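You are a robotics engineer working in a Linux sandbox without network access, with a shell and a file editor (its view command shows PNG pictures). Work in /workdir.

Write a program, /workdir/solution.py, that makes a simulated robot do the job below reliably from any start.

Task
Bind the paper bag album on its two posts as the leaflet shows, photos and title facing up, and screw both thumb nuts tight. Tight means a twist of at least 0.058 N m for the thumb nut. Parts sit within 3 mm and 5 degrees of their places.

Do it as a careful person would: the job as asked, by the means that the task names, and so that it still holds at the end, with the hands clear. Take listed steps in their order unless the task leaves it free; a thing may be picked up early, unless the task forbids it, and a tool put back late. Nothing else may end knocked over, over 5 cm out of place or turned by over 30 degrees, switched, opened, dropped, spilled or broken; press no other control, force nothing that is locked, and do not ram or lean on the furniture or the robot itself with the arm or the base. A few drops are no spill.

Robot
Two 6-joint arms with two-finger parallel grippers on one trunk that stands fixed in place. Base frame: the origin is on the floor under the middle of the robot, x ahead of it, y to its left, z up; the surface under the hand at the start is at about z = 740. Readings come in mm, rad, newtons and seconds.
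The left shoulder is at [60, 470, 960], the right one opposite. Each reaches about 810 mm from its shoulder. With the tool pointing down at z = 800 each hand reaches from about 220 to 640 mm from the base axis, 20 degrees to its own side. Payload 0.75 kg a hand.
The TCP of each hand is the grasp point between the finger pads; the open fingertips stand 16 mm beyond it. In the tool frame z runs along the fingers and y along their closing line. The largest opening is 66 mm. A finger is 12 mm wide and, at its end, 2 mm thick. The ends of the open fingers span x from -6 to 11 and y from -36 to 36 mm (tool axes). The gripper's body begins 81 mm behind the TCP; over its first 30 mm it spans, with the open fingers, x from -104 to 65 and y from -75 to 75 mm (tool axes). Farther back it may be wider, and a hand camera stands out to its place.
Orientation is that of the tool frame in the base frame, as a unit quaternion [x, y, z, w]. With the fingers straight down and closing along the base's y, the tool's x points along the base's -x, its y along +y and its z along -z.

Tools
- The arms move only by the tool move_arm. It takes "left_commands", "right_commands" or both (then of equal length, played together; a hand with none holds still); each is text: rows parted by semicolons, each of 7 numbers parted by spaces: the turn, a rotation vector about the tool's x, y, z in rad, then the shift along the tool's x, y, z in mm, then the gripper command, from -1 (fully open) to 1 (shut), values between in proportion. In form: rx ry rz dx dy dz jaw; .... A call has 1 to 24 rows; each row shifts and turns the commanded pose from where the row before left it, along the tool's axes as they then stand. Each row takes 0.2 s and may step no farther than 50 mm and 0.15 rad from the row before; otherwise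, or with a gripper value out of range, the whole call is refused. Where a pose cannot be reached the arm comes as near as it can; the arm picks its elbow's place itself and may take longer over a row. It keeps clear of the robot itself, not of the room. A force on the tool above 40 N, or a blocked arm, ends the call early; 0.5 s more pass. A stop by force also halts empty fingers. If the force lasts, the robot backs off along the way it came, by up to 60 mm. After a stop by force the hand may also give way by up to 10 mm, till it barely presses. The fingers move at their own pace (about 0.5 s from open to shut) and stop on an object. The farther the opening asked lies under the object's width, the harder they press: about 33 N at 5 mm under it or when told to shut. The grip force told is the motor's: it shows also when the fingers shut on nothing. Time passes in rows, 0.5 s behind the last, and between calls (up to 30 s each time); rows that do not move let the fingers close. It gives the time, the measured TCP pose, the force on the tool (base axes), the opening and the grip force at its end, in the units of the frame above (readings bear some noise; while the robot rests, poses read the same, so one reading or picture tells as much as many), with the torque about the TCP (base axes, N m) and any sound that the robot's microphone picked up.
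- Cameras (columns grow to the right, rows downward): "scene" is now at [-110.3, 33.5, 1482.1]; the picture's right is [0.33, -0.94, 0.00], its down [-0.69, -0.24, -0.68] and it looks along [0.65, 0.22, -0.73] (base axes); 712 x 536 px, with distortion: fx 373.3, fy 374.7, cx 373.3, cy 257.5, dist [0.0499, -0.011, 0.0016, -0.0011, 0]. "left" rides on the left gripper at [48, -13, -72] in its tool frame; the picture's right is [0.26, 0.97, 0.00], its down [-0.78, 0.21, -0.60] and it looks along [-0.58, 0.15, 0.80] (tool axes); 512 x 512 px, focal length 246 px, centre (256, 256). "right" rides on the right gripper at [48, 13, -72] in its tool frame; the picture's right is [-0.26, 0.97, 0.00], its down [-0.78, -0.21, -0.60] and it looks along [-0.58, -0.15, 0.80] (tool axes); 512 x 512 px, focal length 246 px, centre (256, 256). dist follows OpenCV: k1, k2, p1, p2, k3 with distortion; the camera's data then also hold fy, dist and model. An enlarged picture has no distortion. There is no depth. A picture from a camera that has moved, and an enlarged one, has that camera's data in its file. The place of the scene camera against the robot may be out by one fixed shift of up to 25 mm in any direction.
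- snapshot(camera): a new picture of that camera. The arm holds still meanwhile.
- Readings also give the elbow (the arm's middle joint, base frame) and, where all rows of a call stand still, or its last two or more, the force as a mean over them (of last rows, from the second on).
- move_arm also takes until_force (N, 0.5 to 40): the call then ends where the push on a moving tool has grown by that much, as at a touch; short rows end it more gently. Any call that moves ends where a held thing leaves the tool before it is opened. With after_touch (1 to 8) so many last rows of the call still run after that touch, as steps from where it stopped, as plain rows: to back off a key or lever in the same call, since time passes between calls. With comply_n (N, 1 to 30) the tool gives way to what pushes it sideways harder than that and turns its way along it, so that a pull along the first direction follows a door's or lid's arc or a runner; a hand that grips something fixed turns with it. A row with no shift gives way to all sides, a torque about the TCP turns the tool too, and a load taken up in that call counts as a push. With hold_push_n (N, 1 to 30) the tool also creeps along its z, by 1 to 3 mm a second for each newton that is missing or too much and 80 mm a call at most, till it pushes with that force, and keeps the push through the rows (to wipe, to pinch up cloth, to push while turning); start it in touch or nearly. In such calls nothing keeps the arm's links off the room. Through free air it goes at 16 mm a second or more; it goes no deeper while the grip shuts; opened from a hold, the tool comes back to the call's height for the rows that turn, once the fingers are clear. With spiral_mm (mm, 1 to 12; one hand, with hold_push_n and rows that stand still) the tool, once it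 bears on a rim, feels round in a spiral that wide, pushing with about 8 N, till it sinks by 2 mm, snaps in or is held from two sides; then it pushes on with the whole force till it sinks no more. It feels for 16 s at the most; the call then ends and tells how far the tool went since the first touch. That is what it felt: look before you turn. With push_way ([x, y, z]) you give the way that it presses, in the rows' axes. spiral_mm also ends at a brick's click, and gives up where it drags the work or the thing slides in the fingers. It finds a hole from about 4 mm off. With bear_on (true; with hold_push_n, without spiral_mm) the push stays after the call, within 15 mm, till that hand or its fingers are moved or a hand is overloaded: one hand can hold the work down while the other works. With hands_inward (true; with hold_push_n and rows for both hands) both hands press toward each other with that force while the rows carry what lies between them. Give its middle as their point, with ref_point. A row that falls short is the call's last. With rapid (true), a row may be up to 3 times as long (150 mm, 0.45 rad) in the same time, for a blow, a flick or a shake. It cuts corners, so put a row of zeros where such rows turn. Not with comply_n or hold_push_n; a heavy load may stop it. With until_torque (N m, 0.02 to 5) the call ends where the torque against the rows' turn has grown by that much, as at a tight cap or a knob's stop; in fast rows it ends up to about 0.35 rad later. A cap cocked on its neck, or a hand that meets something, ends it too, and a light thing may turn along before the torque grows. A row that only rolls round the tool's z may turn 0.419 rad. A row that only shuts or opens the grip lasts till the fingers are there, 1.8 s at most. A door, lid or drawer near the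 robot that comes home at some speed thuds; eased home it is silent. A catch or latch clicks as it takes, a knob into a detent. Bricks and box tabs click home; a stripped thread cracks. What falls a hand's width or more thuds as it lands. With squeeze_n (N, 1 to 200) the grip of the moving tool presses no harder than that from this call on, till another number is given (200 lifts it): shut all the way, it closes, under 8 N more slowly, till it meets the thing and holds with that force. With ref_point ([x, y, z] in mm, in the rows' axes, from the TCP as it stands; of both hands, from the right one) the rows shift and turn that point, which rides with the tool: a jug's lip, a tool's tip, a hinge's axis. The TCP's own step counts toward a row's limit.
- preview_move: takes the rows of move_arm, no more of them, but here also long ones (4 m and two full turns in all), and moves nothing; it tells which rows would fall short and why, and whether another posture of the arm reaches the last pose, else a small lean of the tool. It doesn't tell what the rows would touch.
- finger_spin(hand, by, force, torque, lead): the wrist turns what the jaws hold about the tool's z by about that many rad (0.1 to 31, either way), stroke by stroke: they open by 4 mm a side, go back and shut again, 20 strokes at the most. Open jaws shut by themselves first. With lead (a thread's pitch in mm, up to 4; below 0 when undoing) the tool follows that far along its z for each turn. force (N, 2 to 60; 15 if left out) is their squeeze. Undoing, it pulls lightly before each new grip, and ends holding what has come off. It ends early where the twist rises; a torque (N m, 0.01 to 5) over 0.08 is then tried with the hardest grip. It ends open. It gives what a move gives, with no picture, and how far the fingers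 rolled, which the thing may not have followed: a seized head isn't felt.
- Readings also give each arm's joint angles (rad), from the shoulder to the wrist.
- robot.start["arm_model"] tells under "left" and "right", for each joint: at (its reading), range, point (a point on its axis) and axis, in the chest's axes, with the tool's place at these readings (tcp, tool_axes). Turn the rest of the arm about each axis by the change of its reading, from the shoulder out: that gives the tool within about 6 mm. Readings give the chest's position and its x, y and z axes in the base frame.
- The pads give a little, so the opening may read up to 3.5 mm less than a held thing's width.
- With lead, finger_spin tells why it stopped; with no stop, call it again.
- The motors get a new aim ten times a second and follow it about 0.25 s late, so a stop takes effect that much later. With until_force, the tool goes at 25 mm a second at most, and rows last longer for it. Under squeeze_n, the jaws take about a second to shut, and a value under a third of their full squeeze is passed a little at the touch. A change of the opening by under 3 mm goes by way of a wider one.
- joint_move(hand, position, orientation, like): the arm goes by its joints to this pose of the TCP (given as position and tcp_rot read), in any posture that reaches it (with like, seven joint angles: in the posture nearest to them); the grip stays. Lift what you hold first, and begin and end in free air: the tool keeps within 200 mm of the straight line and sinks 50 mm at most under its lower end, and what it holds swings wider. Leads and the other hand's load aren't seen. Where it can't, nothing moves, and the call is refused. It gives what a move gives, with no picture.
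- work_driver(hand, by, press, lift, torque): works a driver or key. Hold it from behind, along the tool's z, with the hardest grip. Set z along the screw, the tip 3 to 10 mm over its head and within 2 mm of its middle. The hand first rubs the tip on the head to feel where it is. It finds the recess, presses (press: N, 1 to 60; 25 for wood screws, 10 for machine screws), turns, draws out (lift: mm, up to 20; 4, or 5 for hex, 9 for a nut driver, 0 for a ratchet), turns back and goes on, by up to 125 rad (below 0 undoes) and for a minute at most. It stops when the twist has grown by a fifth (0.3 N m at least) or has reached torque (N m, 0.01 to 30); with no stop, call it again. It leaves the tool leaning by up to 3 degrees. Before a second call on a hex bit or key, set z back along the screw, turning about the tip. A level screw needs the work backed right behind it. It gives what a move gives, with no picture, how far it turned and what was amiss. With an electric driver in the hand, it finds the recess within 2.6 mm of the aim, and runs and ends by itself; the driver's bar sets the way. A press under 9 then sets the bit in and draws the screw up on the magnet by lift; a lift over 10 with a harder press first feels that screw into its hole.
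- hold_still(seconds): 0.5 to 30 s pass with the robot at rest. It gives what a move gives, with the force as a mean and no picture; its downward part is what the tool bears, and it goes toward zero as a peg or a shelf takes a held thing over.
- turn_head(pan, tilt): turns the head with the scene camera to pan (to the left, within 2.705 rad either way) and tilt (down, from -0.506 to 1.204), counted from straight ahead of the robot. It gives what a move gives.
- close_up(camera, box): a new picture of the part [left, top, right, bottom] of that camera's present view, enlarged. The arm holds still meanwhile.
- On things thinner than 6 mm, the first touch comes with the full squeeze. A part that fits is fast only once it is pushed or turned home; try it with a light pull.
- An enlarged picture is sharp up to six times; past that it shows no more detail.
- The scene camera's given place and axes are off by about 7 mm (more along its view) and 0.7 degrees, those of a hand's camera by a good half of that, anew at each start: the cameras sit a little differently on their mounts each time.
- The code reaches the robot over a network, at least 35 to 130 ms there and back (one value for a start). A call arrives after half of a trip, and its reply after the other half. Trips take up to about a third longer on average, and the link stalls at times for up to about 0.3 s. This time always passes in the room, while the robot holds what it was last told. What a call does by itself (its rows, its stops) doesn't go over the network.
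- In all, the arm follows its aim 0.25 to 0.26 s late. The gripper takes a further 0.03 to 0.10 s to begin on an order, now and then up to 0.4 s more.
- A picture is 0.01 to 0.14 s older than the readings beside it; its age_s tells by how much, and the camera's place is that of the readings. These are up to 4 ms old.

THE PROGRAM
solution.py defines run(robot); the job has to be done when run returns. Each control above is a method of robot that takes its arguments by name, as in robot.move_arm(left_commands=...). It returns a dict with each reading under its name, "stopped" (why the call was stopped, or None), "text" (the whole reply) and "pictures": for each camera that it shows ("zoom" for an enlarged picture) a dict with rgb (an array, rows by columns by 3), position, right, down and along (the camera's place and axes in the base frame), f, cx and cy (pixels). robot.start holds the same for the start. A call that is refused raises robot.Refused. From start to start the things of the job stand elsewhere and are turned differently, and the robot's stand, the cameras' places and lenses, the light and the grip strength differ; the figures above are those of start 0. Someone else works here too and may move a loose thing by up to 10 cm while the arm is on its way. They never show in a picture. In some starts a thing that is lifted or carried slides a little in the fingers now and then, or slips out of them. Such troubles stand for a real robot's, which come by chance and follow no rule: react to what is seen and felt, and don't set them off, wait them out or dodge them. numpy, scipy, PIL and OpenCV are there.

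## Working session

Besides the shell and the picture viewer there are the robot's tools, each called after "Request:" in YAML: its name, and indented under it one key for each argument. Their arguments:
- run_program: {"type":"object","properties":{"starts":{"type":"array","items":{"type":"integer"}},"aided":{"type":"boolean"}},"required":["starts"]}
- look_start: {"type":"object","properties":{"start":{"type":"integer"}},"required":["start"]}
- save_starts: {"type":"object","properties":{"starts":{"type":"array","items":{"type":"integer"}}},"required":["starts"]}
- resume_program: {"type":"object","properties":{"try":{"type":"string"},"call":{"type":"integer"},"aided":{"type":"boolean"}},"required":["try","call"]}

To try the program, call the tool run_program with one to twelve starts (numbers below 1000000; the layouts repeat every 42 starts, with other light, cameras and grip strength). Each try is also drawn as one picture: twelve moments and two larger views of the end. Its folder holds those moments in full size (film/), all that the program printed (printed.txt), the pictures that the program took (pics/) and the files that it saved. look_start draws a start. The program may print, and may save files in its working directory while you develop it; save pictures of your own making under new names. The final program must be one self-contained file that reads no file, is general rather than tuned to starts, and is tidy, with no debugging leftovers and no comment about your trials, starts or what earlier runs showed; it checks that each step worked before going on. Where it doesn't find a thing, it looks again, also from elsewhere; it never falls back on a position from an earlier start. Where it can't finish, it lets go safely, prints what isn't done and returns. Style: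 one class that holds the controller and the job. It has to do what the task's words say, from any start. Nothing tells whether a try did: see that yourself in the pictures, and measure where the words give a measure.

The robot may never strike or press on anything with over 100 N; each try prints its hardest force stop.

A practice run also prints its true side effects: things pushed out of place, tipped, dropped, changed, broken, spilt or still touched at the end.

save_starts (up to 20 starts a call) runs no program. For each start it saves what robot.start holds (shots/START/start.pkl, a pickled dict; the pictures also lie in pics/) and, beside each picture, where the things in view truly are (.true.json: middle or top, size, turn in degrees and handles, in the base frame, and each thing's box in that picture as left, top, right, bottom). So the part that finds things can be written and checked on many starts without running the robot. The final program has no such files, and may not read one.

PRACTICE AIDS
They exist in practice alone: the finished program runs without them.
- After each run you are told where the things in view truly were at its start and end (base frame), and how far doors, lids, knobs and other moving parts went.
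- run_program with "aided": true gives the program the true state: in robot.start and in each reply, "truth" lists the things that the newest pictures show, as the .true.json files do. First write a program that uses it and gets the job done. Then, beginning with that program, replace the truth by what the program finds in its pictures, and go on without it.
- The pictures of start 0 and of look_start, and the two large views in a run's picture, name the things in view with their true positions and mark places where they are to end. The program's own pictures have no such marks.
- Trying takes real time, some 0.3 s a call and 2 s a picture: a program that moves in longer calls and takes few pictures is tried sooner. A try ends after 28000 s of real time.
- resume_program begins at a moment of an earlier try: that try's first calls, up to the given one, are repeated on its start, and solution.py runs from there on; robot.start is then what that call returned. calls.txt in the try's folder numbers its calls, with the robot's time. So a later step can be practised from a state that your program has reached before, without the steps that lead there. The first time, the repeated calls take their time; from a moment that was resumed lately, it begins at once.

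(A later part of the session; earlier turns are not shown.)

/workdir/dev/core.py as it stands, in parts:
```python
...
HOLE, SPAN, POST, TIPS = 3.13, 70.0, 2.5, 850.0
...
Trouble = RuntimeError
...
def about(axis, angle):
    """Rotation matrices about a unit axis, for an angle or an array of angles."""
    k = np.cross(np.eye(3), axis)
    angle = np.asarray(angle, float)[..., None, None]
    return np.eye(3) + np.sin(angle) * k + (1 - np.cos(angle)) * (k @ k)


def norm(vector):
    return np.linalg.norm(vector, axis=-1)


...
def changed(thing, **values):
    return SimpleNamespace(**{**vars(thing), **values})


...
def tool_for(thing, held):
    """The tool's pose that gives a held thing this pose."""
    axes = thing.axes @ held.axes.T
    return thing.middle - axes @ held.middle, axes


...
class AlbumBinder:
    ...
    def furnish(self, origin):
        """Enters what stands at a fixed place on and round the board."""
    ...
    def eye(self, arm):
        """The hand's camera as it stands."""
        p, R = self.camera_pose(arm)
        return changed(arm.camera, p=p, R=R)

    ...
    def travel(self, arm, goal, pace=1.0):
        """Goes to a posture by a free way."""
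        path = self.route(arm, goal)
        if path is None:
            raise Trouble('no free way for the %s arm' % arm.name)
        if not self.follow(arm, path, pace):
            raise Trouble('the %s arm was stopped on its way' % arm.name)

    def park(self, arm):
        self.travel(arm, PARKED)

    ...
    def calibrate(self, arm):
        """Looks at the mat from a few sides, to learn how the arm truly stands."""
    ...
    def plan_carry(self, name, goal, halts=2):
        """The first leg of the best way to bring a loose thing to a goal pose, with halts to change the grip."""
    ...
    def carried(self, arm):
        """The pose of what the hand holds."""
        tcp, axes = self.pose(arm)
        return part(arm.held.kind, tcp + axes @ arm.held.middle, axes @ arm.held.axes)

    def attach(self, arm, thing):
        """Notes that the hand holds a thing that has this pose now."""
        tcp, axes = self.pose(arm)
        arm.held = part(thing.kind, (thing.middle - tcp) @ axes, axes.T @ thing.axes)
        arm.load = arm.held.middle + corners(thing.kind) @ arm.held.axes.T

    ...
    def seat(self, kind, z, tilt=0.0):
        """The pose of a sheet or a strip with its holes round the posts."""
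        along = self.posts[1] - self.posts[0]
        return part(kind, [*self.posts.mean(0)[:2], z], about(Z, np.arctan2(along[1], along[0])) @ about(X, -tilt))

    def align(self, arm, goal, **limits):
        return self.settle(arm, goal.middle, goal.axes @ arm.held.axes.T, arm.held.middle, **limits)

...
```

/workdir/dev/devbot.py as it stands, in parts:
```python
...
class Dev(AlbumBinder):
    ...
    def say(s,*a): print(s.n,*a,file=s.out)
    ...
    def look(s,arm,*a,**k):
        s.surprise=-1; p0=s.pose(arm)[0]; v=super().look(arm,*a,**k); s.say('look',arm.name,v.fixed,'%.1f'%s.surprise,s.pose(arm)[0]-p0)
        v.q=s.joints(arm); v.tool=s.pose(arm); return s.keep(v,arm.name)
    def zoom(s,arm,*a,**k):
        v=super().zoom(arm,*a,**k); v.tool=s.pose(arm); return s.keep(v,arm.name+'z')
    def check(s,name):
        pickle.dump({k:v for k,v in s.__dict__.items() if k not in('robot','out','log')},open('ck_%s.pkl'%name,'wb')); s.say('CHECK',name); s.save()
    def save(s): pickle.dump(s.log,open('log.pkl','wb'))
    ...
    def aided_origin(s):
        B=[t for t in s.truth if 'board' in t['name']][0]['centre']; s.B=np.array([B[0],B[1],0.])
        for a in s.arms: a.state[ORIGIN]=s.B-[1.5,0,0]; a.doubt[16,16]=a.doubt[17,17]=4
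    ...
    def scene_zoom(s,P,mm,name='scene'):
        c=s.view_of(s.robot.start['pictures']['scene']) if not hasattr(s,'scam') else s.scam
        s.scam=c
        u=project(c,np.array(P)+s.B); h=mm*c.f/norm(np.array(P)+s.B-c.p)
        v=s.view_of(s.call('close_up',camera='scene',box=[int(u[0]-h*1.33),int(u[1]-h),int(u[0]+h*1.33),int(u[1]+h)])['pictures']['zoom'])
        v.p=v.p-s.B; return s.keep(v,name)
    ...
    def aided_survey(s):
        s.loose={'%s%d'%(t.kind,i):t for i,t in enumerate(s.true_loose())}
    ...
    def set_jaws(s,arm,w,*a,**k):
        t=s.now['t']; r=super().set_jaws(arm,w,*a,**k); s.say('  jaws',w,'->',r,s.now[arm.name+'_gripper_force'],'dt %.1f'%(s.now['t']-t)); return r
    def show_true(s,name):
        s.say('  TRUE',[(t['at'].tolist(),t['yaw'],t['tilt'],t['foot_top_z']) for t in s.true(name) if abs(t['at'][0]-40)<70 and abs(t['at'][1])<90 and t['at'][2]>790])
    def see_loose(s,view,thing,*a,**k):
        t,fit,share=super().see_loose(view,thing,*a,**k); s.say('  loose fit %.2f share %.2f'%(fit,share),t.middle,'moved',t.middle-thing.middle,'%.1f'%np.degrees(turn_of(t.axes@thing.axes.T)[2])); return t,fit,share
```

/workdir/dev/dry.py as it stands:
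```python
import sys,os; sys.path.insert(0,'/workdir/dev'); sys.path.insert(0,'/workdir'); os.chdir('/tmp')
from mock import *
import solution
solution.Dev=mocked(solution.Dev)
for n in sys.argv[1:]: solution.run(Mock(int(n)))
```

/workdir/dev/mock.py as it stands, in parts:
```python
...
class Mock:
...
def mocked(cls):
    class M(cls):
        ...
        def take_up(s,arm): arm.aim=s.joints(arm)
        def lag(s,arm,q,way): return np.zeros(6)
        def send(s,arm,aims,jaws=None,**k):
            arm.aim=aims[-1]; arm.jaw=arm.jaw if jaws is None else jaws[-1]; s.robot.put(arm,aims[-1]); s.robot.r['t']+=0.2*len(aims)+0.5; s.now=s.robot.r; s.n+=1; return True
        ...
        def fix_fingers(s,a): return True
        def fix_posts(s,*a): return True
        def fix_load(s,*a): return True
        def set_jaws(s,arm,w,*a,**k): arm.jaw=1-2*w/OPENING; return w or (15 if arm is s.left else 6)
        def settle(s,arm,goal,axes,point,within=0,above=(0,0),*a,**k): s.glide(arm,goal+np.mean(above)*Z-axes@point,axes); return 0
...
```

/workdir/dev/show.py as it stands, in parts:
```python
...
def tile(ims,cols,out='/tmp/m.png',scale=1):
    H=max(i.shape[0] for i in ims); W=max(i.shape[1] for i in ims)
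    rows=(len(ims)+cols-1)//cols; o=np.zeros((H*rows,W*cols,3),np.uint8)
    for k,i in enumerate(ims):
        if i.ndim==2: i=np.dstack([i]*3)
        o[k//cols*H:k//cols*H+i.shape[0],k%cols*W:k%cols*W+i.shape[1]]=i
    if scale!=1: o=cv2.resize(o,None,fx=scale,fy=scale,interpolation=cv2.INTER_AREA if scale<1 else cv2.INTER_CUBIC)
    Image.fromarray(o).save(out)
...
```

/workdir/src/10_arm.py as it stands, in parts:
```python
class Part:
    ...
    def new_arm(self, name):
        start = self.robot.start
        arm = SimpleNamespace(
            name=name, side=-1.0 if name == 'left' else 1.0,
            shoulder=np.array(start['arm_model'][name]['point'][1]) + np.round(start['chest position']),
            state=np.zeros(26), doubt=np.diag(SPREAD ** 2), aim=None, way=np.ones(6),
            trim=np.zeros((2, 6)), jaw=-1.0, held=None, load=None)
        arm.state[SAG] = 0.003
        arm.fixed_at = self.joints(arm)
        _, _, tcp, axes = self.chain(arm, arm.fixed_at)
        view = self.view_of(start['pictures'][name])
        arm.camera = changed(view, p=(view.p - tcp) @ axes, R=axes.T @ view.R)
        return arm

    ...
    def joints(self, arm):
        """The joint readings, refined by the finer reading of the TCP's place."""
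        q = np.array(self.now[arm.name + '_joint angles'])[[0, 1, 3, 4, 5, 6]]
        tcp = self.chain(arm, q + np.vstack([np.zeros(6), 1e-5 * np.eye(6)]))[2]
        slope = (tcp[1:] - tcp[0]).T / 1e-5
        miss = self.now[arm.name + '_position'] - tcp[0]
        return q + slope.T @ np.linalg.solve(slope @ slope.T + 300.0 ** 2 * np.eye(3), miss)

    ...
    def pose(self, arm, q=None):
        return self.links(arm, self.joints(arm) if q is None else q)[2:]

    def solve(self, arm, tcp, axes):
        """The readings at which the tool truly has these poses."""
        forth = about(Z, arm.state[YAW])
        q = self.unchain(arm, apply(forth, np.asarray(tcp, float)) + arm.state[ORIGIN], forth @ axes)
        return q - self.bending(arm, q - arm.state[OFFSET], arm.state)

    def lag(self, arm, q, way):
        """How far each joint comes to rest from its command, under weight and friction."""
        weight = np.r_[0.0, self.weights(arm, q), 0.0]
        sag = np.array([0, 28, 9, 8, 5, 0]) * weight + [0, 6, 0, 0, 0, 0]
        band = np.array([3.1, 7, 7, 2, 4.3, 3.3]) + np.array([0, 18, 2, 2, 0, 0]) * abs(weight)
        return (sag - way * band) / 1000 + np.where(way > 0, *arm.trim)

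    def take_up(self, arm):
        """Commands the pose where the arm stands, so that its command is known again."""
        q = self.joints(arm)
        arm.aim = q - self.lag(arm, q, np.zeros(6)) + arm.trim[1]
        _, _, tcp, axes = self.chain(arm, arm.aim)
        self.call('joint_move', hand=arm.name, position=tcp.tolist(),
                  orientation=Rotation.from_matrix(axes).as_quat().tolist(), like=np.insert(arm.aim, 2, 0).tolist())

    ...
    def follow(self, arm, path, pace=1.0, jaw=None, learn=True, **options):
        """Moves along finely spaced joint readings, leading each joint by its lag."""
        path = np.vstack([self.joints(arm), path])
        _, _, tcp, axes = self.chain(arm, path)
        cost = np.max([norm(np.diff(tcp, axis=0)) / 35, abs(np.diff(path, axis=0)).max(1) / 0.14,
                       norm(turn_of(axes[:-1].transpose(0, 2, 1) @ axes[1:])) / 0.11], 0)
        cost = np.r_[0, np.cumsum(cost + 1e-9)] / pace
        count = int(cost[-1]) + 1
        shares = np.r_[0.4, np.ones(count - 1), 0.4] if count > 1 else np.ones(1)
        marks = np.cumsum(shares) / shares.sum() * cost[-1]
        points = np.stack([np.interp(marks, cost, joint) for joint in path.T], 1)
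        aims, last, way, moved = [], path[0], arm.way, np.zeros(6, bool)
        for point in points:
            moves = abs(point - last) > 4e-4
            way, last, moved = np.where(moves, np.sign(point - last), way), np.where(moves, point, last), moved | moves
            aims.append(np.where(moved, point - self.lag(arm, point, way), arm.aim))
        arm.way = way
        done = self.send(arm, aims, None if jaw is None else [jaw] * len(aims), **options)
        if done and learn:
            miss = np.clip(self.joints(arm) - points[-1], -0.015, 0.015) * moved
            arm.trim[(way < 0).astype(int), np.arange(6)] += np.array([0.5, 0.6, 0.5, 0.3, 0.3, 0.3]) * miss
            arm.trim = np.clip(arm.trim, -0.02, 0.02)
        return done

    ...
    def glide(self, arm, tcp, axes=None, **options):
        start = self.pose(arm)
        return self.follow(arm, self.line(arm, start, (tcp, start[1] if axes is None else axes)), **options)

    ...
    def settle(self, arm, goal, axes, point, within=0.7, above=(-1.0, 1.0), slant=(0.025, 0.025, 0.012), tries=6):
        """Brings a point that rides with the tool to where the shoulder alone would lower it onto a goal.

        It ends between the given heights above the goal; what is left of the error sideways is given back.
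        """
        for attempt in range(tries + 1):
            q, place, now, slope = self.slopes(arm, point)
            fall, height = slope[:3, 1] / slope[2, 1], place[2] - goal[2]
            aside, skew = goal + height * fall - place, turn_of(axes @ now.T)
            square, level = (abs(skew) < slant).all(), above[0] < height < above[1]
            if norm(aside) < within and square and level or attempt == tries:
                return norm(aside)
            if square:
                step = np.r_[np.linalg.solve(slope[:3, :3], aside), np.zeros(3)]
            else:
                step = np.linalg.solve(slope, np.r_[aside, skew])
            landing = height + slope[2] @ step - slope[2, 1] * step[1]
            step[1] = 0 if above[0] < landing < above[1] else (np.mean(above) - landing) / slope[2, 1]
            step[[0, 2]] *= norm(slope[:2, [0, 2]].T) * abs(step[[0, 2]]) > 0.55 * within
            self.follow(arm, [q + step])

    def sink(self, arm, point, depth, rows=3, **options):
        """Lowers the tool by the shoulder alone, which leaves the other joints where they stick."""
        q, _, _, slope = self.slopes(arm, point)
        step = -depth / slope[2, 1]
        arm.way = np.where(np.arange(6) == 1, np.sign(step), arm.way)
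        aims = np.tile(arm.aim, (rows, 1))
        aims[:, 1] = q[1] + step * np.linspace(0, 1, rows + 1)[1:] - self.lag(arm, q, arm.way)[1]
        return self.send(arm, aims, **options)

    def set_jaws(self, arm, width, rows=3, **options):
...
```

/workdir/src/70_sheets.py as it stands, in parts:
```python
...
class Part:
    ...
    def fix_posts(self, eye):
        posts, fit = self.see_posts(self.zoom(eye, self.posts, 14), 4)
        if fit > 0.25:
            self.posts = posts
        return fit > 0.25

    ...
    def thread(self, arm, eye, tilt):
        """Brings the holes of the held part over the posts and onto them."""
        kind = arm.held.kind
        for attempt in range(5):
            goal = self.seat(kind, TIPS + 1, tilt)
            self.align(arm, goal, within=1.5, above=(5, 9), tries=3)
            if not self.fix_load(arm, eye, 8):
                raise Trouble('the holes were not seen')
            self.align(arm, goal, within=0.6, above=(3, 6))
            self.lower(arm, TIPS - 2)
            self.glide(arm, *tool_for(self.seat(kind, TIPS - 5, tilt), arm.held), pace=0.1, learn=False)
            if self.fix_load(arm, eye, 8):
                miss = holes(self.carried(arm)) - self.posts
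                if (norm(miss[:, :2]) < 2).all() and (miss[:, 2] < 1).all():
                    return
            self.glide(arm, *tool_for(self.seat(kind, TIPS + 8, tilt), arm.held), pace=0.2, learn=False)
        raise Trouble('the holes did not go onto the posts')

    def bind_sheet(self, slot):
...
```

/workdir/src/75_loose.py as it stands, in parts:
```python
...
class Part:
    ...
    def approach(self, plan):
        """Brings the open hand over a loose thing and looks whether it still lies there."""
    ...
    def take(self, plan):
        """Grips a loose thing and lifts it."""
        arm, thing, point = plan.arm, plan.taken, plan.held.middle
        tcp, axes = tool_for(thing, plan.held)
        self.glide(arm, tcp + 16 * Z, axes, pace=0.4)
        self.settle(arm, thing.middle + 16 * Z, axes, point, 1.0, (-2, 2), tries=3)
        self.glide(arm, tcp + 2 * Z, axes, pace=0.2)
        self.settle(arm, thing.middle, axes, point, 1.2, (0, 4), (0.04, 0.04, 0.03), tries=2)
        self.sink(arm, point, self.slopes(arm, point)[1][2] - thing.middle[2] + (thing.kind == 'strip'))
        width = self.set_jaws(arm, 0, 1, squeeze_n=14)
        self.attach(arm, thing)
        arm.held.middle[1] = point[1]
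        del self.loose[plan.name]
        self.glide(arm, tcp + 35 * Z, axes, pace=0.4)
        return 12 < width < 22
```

```bash
cd /workdir; cat $(ls -d runs/* | tail -1)/out.txt | tr -s ' '
```

```text
66 zero [-0. 0. -1. 0. 0. 0.] [-4.5, 4.6, -0.5] [538.9, 35.6, 886.3] 97.8
67 zero [-0. 0. -1. -0. 0. 0.] [-3.8, 4.6, 0.0] [539.0, 35.5, 886.5] 98.6
68 zero [-0. 0. -1. -0. -0. 0.] [-4.2, 3.9, 0.2] [539.1, 35.5, 886.6] 99.3
69 zero [-0. -0. -1. -0. -0. 0.] [-4.4, 4.2, -1.0] [539.1, 35.4, 886.7] 100.1
70 tiny [-0. 0. -3. 0. 0. 0.] [-4.7, 4.7, -0.4] [539.1, 35.4, 886.9] 100.8
71 tiny [-0. 0. -3. 0. 0. 0.] [-2.9, 3.7, -1.2] [539.1, 35.4, 886.9] 101.6
72 tiny [-0. 0. -3. 0. 0. 0.] [-3.2, 3.6, 0.1] [539.2, 35.4, 887.0] 102.3
73 tiny [ 0. 0. -3. -0. 2. 0.] [-2.6, 3.0, -0.7] [539.2, 35.3, 887.1] 103.1
74 tiny [-0. 0. -3. -0. 2. 0.] [-1.9, 3.3, -0.4] [539.3, 35.3, 887.1] 103.8
75 tiny [-0. 0. -3. -0. 2. 0.] [-2.8, 3.1, 0.3] [539.3, 35.3, 887.2] 104.6
76 tiny [-0. 1. -5. 0. 2. 0.] [-1.8, 2.6, 0.0] [539.4, 35.3, 887.2] 105.3
77 tiny [-0. 1. -5. 0. 2. 0.] [-1.6, 2.2, -0.3] [539.4, 35.3, 887.2] 106.1
78 zero5 [-0. 1. -5. 0. 2. 0.] [-1.5, 1.3, -0.2] [539.5, 35.3, 887.3] 107.6
79 zero5 [-0. 1. -5. -0. 2. 0.] [-2.2, 2.3, 0.3] [539.5, 35.2, 887.3] 109.2
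80 zero5 [-0. 1. -5. -0. 2. 0.] [-0.8, 1.0, -0.1] [539.6, 35.2, 887.3] 110.7
81 zero5 [-0. 1. -5. -0. 2. 0.] [-1.7, 1.5, -0.4] [539.6, 35.2, 887.3] 112.3
82 tiny5 [-0. 1. -5. -0. 2. 0.] [-0.4, 0.9, 0.4] [539.6, 35.2, 887.3] 113.8
83 tiny5 [-0. 2. -7. -0. 2. 0.] [-1.2, 1.6, -0.3] [539.7, 35.2, 887.1] 115.4
84 tiny5 [-0. 2. -7. -0. 2. 0.] [-1.7, 1.0, 0.2] [539.7, 35.2, 887.1] 116.9
85 tiny5 [-0. 2. -7. -0. 2. 0.] [-1.3, 0.8, -0.2] [539.7, 35.2, 887.1] 118.5
86 tiny5 [-0. 2. -7. -0. 2. 0.] [-0.6, 0.6, 0.2] [539.7, 35.3, 887.0] 120.0
87 tiny5 [-1. 2. -7. -0. 2. 0.] [-1.6, 1.3, -0.1] [539.8, 35.3, 887.0] 121.6
88 .3 [-0. 2. -7. -0. 2. 0.] [1.5, -2.0, 0.3] [539.7, 35.3, 887.0] 122.3
89 .3 [-1. 2. 7. -2. -2. 3.] [4.8, -5.9, 1.3] [538.3, 37.2, 882.8] 123.1
90 .3 [-1. 2. 7. -2. -2. 3.] [0.5, -1.4, -0.9] [538.3, 37.3, 882.7] 123.8
91 .3 [-1. 2. 7. -2. -1. 3.] [4.8, -6.3, 0.9] [538.2, 37.4, 882.5] 124.6
92 .3 [-1. 2. 7. -2. -2. 3.] [5.4, -6.8, 0.8] [538.2, 37.4, 882.4] 125.3
93 .3 [-1. 2. 9. -2. -2. 3.] [5.0, -6.8, 0.0] [538.2, 37.5, 882.3] 126.1
94 .3 [-1. 2. 9. -2. -2. 3.] [4.3, -5.3, 0.3] [538.1, 37.5, 882.3] 126.8
95 .3 [-1. 2. 9. -2. -2. 3.] [4.3, -5.4, -0.1] [538.2, 37.3, 882.2] 127.6
96 1y [-1. 2. 9. -2. -2. 3.] [1.8, -1.1, -0.7] [538.2, 37.3, 882.2] 128.3
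97 1y [-1. 0. 11. -2. -2. 3.] [5.5, -7.3, 0.4] [538.2, 37.4, 882.2] 129.1
98 1y [-1. 0. 11. -2. -3. 3.] [1.5, -1.7, -0.7] [538.1, 37.4, 882.2] 129.8
99 1y [-1. 0. 11. -2. -3. 3.] [5.9, -7.6, 0.6] [538.1, 37.4, 882.2] 130.8
100 1y [-1. 0. 11. -2. -3. 3.] [-1.4, 1.9, -1.7] [538.1, 37.4, 882.2] 131.6
101 1y [-0. 0. 11. -2. -3. 3.] [2.5, -2.1, 0.4] [538.0, 37.2, 882.3] 132.3
102 1y [-0. 0. 11. -2. -3. 3.] [-2.6, 4.4, -0.8] [538.0, 37.1, 882.5] 133.1
103 1y [-0. -0. 11. -2. -3. 3.] [5.0, -6.5, 0.3] [538.0, 37.1, 882.6] 133.8
104 5y [ 2. 0. -21. -2. 7. 0.] [-7.5, 11.0, -0.6] [540.4, 32.9, 893.4] 134.6
105 5y [ 1. 1. 8. -2. -2. 2.] [4.2, -7.2, 0.3] [537.3, 36.1, 883.2] 135.3
106 5y [ 2. 1. -18. -2. 7. 2.] [-7.5, 8.9, -1.9] [540.0, 33.2, 892.3] 136.1
107 5y [ 2. 0. 4. -2. 2. 2.] [4.4, -5.9, -0.2] [537.4, 35.6, 884.5] 136.8
108 5y [ 3. 0. -22. -0. 11. 0.] [-7.8, 9.8, 0.5] [540.0, 32.5, 893.7] 137.6
109 5y [-0. 0. 4. 0. -0. 0.] [5.4, -6.3, 0.9] [538.3, 36.3, 884.5] 138.3
110 5y [ 2. 0. -14. 0. 5. 0.] [-6.5, 9.3, 0.6] [539.5, 33.5, 890.6] 139.1
111 5y [ 2. 1. 11. -2. -2. 5.] [6.1, -7.5, -0.4] [536.9, 36.3, 882.0] 139.8
112 5y0 [ 3. 1. -8. -2. 5. 5.] [-5.8, 8.4, -0.5] [538.3, 33.5, 888.3] 141.0
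113 5y0 [ 2. 1. 20. -4. -7. 7.] [6.1, -8.3, -0.5] [536.0, 37.4, 878.9] 142.2
114 5y0 [ 2. 0. -8. -4. 4. 5.] [-5.8, 8.4, -0.8] [539.0, 34.0, 889.2] 143.3
115 5y0 [ 1. 1. 13. -4. -5. 5.] [4.6, -6.6, 1.2] [537.3, 36.8, 881.3] 144.5
116 5y0 [ 2. 0. -8. -4. 4. 5.] [-7.0, 9.0, 0.3] [539.5, 34.2, 889.1] 145.6
117 5y0 [ 1. 1. 11. -4. -3. 5.] [4.7, -7.6, 0.0] [537.5, 36.7, 882.0] 146.8
118 5y0 [ 3. 1. -13. -4. 5. 5.] [-6.3, 10.2, -0.6] [539.2, 33.4, 890.5] 147.9
119 5y0 [ 2. 1. 8. -4. -2. 5.] [5.5, -6.3, 0.7] [537.2, 35.9, 883.2] 149.1
```

```bash
cd /workdir
python3 - <<'EOF'
p='/workdir/src/10_arm.py'; t=open(p).read()
t=t.replace("""        return (sag - way * band) / 1000 + np.where(way > 0, *arm.trim)
""","""        return (sag - way * band) / 1000 + arm.trim.mean(0) + way * (arm.trim[0] - arm.trim[1]) / 2
""").replace('''"""How far each joint comes to rest from its command, under weight and friction."""''','''"""How far each joint comes to rest from its command, by the way it last moved; 0 for one at ease."""''')
t=t.replace("arm.aim = q - self.lag(arm, q, np.zeros(6)) + arm.trim[1]","arm.aim = q - self.lag(arm, q, 0)")
t=t.replace("""        aims, last, way, moved = [], path[0], arm.way, np.zeros(6, bool)
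        for point in points:
            moves = abs(point - last) > 4e-4
            way, last, moved = np.where(moves, np.sign(point - last), way), np.where(moves, point, last), moved | moves
            aims.append(np.where(moved, point - self.lag(arm, point, way), arm.aim))
        arm.way = way
""","""        aims, last, way = [], path[0], np.zeros(6)
        for point in points:
            moves = abs(point - last) > 4e-4
            way, last = np.where(moves, np.sign(point - last), way), np.where(moves, point, last)
            aims.append(point - self.lag(arm, point, way))
""").replace("""            miss = np.clip(self.joints(arm) - points[-1], -0.015, 0.015) * moved
            arm.trim[(way < 0).astype(int), np.arange(6)] += np.array([0.5, 0.6, 0.5, 0.3, 0.3, 0.3]) * miss
""","""            miss = np.clip(self.joints(arm) - points[-1], -0.015, 0.015) * abs(way)
            arm.trim[(way < 0).astype(int), np.arange(6)] += np.array([0.2, 0.3, 0.15, 0.1, 0.1, 0.1]) * miss
""").replace(" way=np.ones(6),\n            trim","\n            trim")
t=t.replace("""        step = -depth / slope[2, 1]
        arm.way = np.where(np.arange(6) == 1, np.sign(step), arm.way)
        aims = np.tile(arm.aim, (rows, 1))
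        aims[:, 1] = q[1] + step * np.linspace(0, 1, rows + 1)[1:] - self.lag(arm, q, arm.way)[1]
        return self.send(arm, aims, **options)
""","""        step = -depth / slope[2, 1] * np.eye(6)[1]
        return self.send(arm, np.linspace(q, q + step, rows + 1)[1:] - self.lag(arm, q, np.sign(step)), **options)
""")
t=t.replace("""            step[1] = 0 if above[0] < landing < above[1] else (np.mean(above) - landing) / slope[2, 1]
""","""            step[1] = 0 if above[0] < landing < above[1] else (np.mean(above) - landing) / slope[2, 1]
""")
open(p,'w').write(t)
p='/workdir/src/70_sheets.py'; t=open(p).read()
t=t.replace("self.align(arm, goal, within=1.5, above=(5, 9), tries=3)","self.align(arm, goal, within=2.5, above=(5, 12), tries=3)")
t=t.replace("self.align(arm, goal, within=0.6, above=(3, 6))","self.align(arm, goal, within=0.7, above=(2.5, 11))")
t=t.replace("(norm(miss[:, :2]) < 2).all()","(norm(miss[:, :2]) < 3.5).all()")
open(p,'w').write(t)
p='/workdir/src/75_loose.py'; t=open(p).read()
t=t.replace("1.0, (-2, 2), tries=3)","1.5, (-4, 4), tries=2)").replace("1.2, (0, 4), (0.04, 0.04, 0.03), tries=2)","1.5, (0, 6), (0.04, 0.04, 0.03), tries=2)")
t+='''
    def release(self, arm, width):
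        """Opens the fingers and lifts them clear."""
        self.set_jaws(arm, width, 1)
        arm.held = arm.load = None
        self.glide(arm, self.pose(arm)[0] + (35 if self.pose(arm)[0][2] < 800 else max(890 - self.pose(arm)[0][2], 25)) * Z, pace=0.5)

    def bind_strip(self):
        names = [name for name, thing in self.loose.items() if thing.kind == 'strip']
        plan = min((self.plan_carry(name, self.seat('strip', TIPS - 4), 0) for name in names), key=lambda plan: plan.cost)
        arm = plan.arm
        if not (self.approach(plan) and self.take(plan)):
            raise Trouble('no strip was gripped')
        if plan.placed.axes[0, 0] < 0:
            self.attach(arm, changed(self.carried(arm), axes=self.carried(arm).axes @ about(Z, np.pi)))
        self.travel(arm, self.solve(arm, *tool_for(self.seat('strip', TIPS + 16), arm.held)))
        self.look(arm)
        self.thread(arm, arm, 0)
        self.glide(arm, *tool_for(self.seat('strip', min(self.top + 8, TIPS - 6)), arm.held), pace=0.25, learn=False)
        self.release(arm, 24)
        self.top += 4
'''
open(p,'w').write(t)
EOF
python3 dev/build.py
cat > solution.py <<'EOF'
import sys; sys.path.insert(0,'/workdir/dev')
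from devbot import *
def run(robot):
    b=Dev(robot); b.aided_origin(); b.furnish(b.B); L,R=b.arms
    for a in b.arms: b.take_up(a)
    b.park(R); b.park(L); b.scene_zoom([0,0,758],330); b.aided_survey(); b.say(b.loose.keys())
    b.calibrate(L); b.park(L); b.calibrate(R)
    b.check('cal')
    try:
      for slot in (3,0,2,1,4):
        b.say('SHEET',slot); b.bind_sheet(slot)
        b.zoom(L,b.posts,25); b.fix_posts(L); b.check('sheet%d'%slot)
        if slot<4: b.say('STRIP'); b.bind_strip(); b.scene_zoom([30,0,830],90); b.show_true('strip'); b.check('strip%d'%slot)
      b.scene_zoom([30,0,830],90); b.show_true('')
    finally: b.save()
EOF
python3 - <<'EOF'
p='/workdir/dev/mock.py'; t=open(p).read()
t=t.replace("        def fix_posts(s,*a): return True\n","        def fix_posts(s,*a): return True\n        def see_loose(s,v,t,*a): return t,1,1\n")
open(p,'w').write(t)
EOF
python3 dev/dry.py 0 4 8| tail -5
```

```text
65 SHEET 2
78 STRIP
93   TRUE []
93 SHEET 1
106 STRIPTraceback (most recent call last):
  File "/workdir/dev/dry.py", line 5, in <module>
    for n in sys.argv[1:]: solution.run(Mock(int(n)))
                           ~~~~~~~~~~~~^^^^^^^^^^^^^^
  File "/workdir/solution.py", line 13, in run
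    if slot<4: b.say('STRIP'); b.bind_strip(); b.scene_zoom([30,0,830],90); b.show_true('strip'); b.check('strip%d'%slot)
                               ~~~~~~~~~~~~^^
  File "/workdir/dev/core.py", line 1218, in bind_strip
    raise Trouble('no strip was gripped')
RuntimeError: no strip was gripped
```

```bash
cd /workdir; ls; wc -l src/* dev/*.py
```

```text
dev
out.txt
pics
runs
shots
solution.py
src
start0
   106 src/00_head.py
    22 src/05_init.py
   196 src/10_arm.py
   204 src/20_see.py
   206 src/30_plan.py
   189 src/40_match.py
   105 src/50_grip.py
    52 src/60_hold.py
    86 src/70_sheets.py
    52 src/75_loose.py
    14 dev/build.py
    15 dev/cam0.py
  1226 dev/core.py
    76 dev/devbot.py
     5 dev/dry.py
    16 dev/feas.py
    11 dev/jl.py
    30 dev/kin.py
    49 dev/lib0.py
   119 dev/loc.py
    33 dev/mock.py
    14 dev/mont.py
    18 dev/ov.py
    16 dev/show.py
     6 dev/sv.py
  2866 total
```

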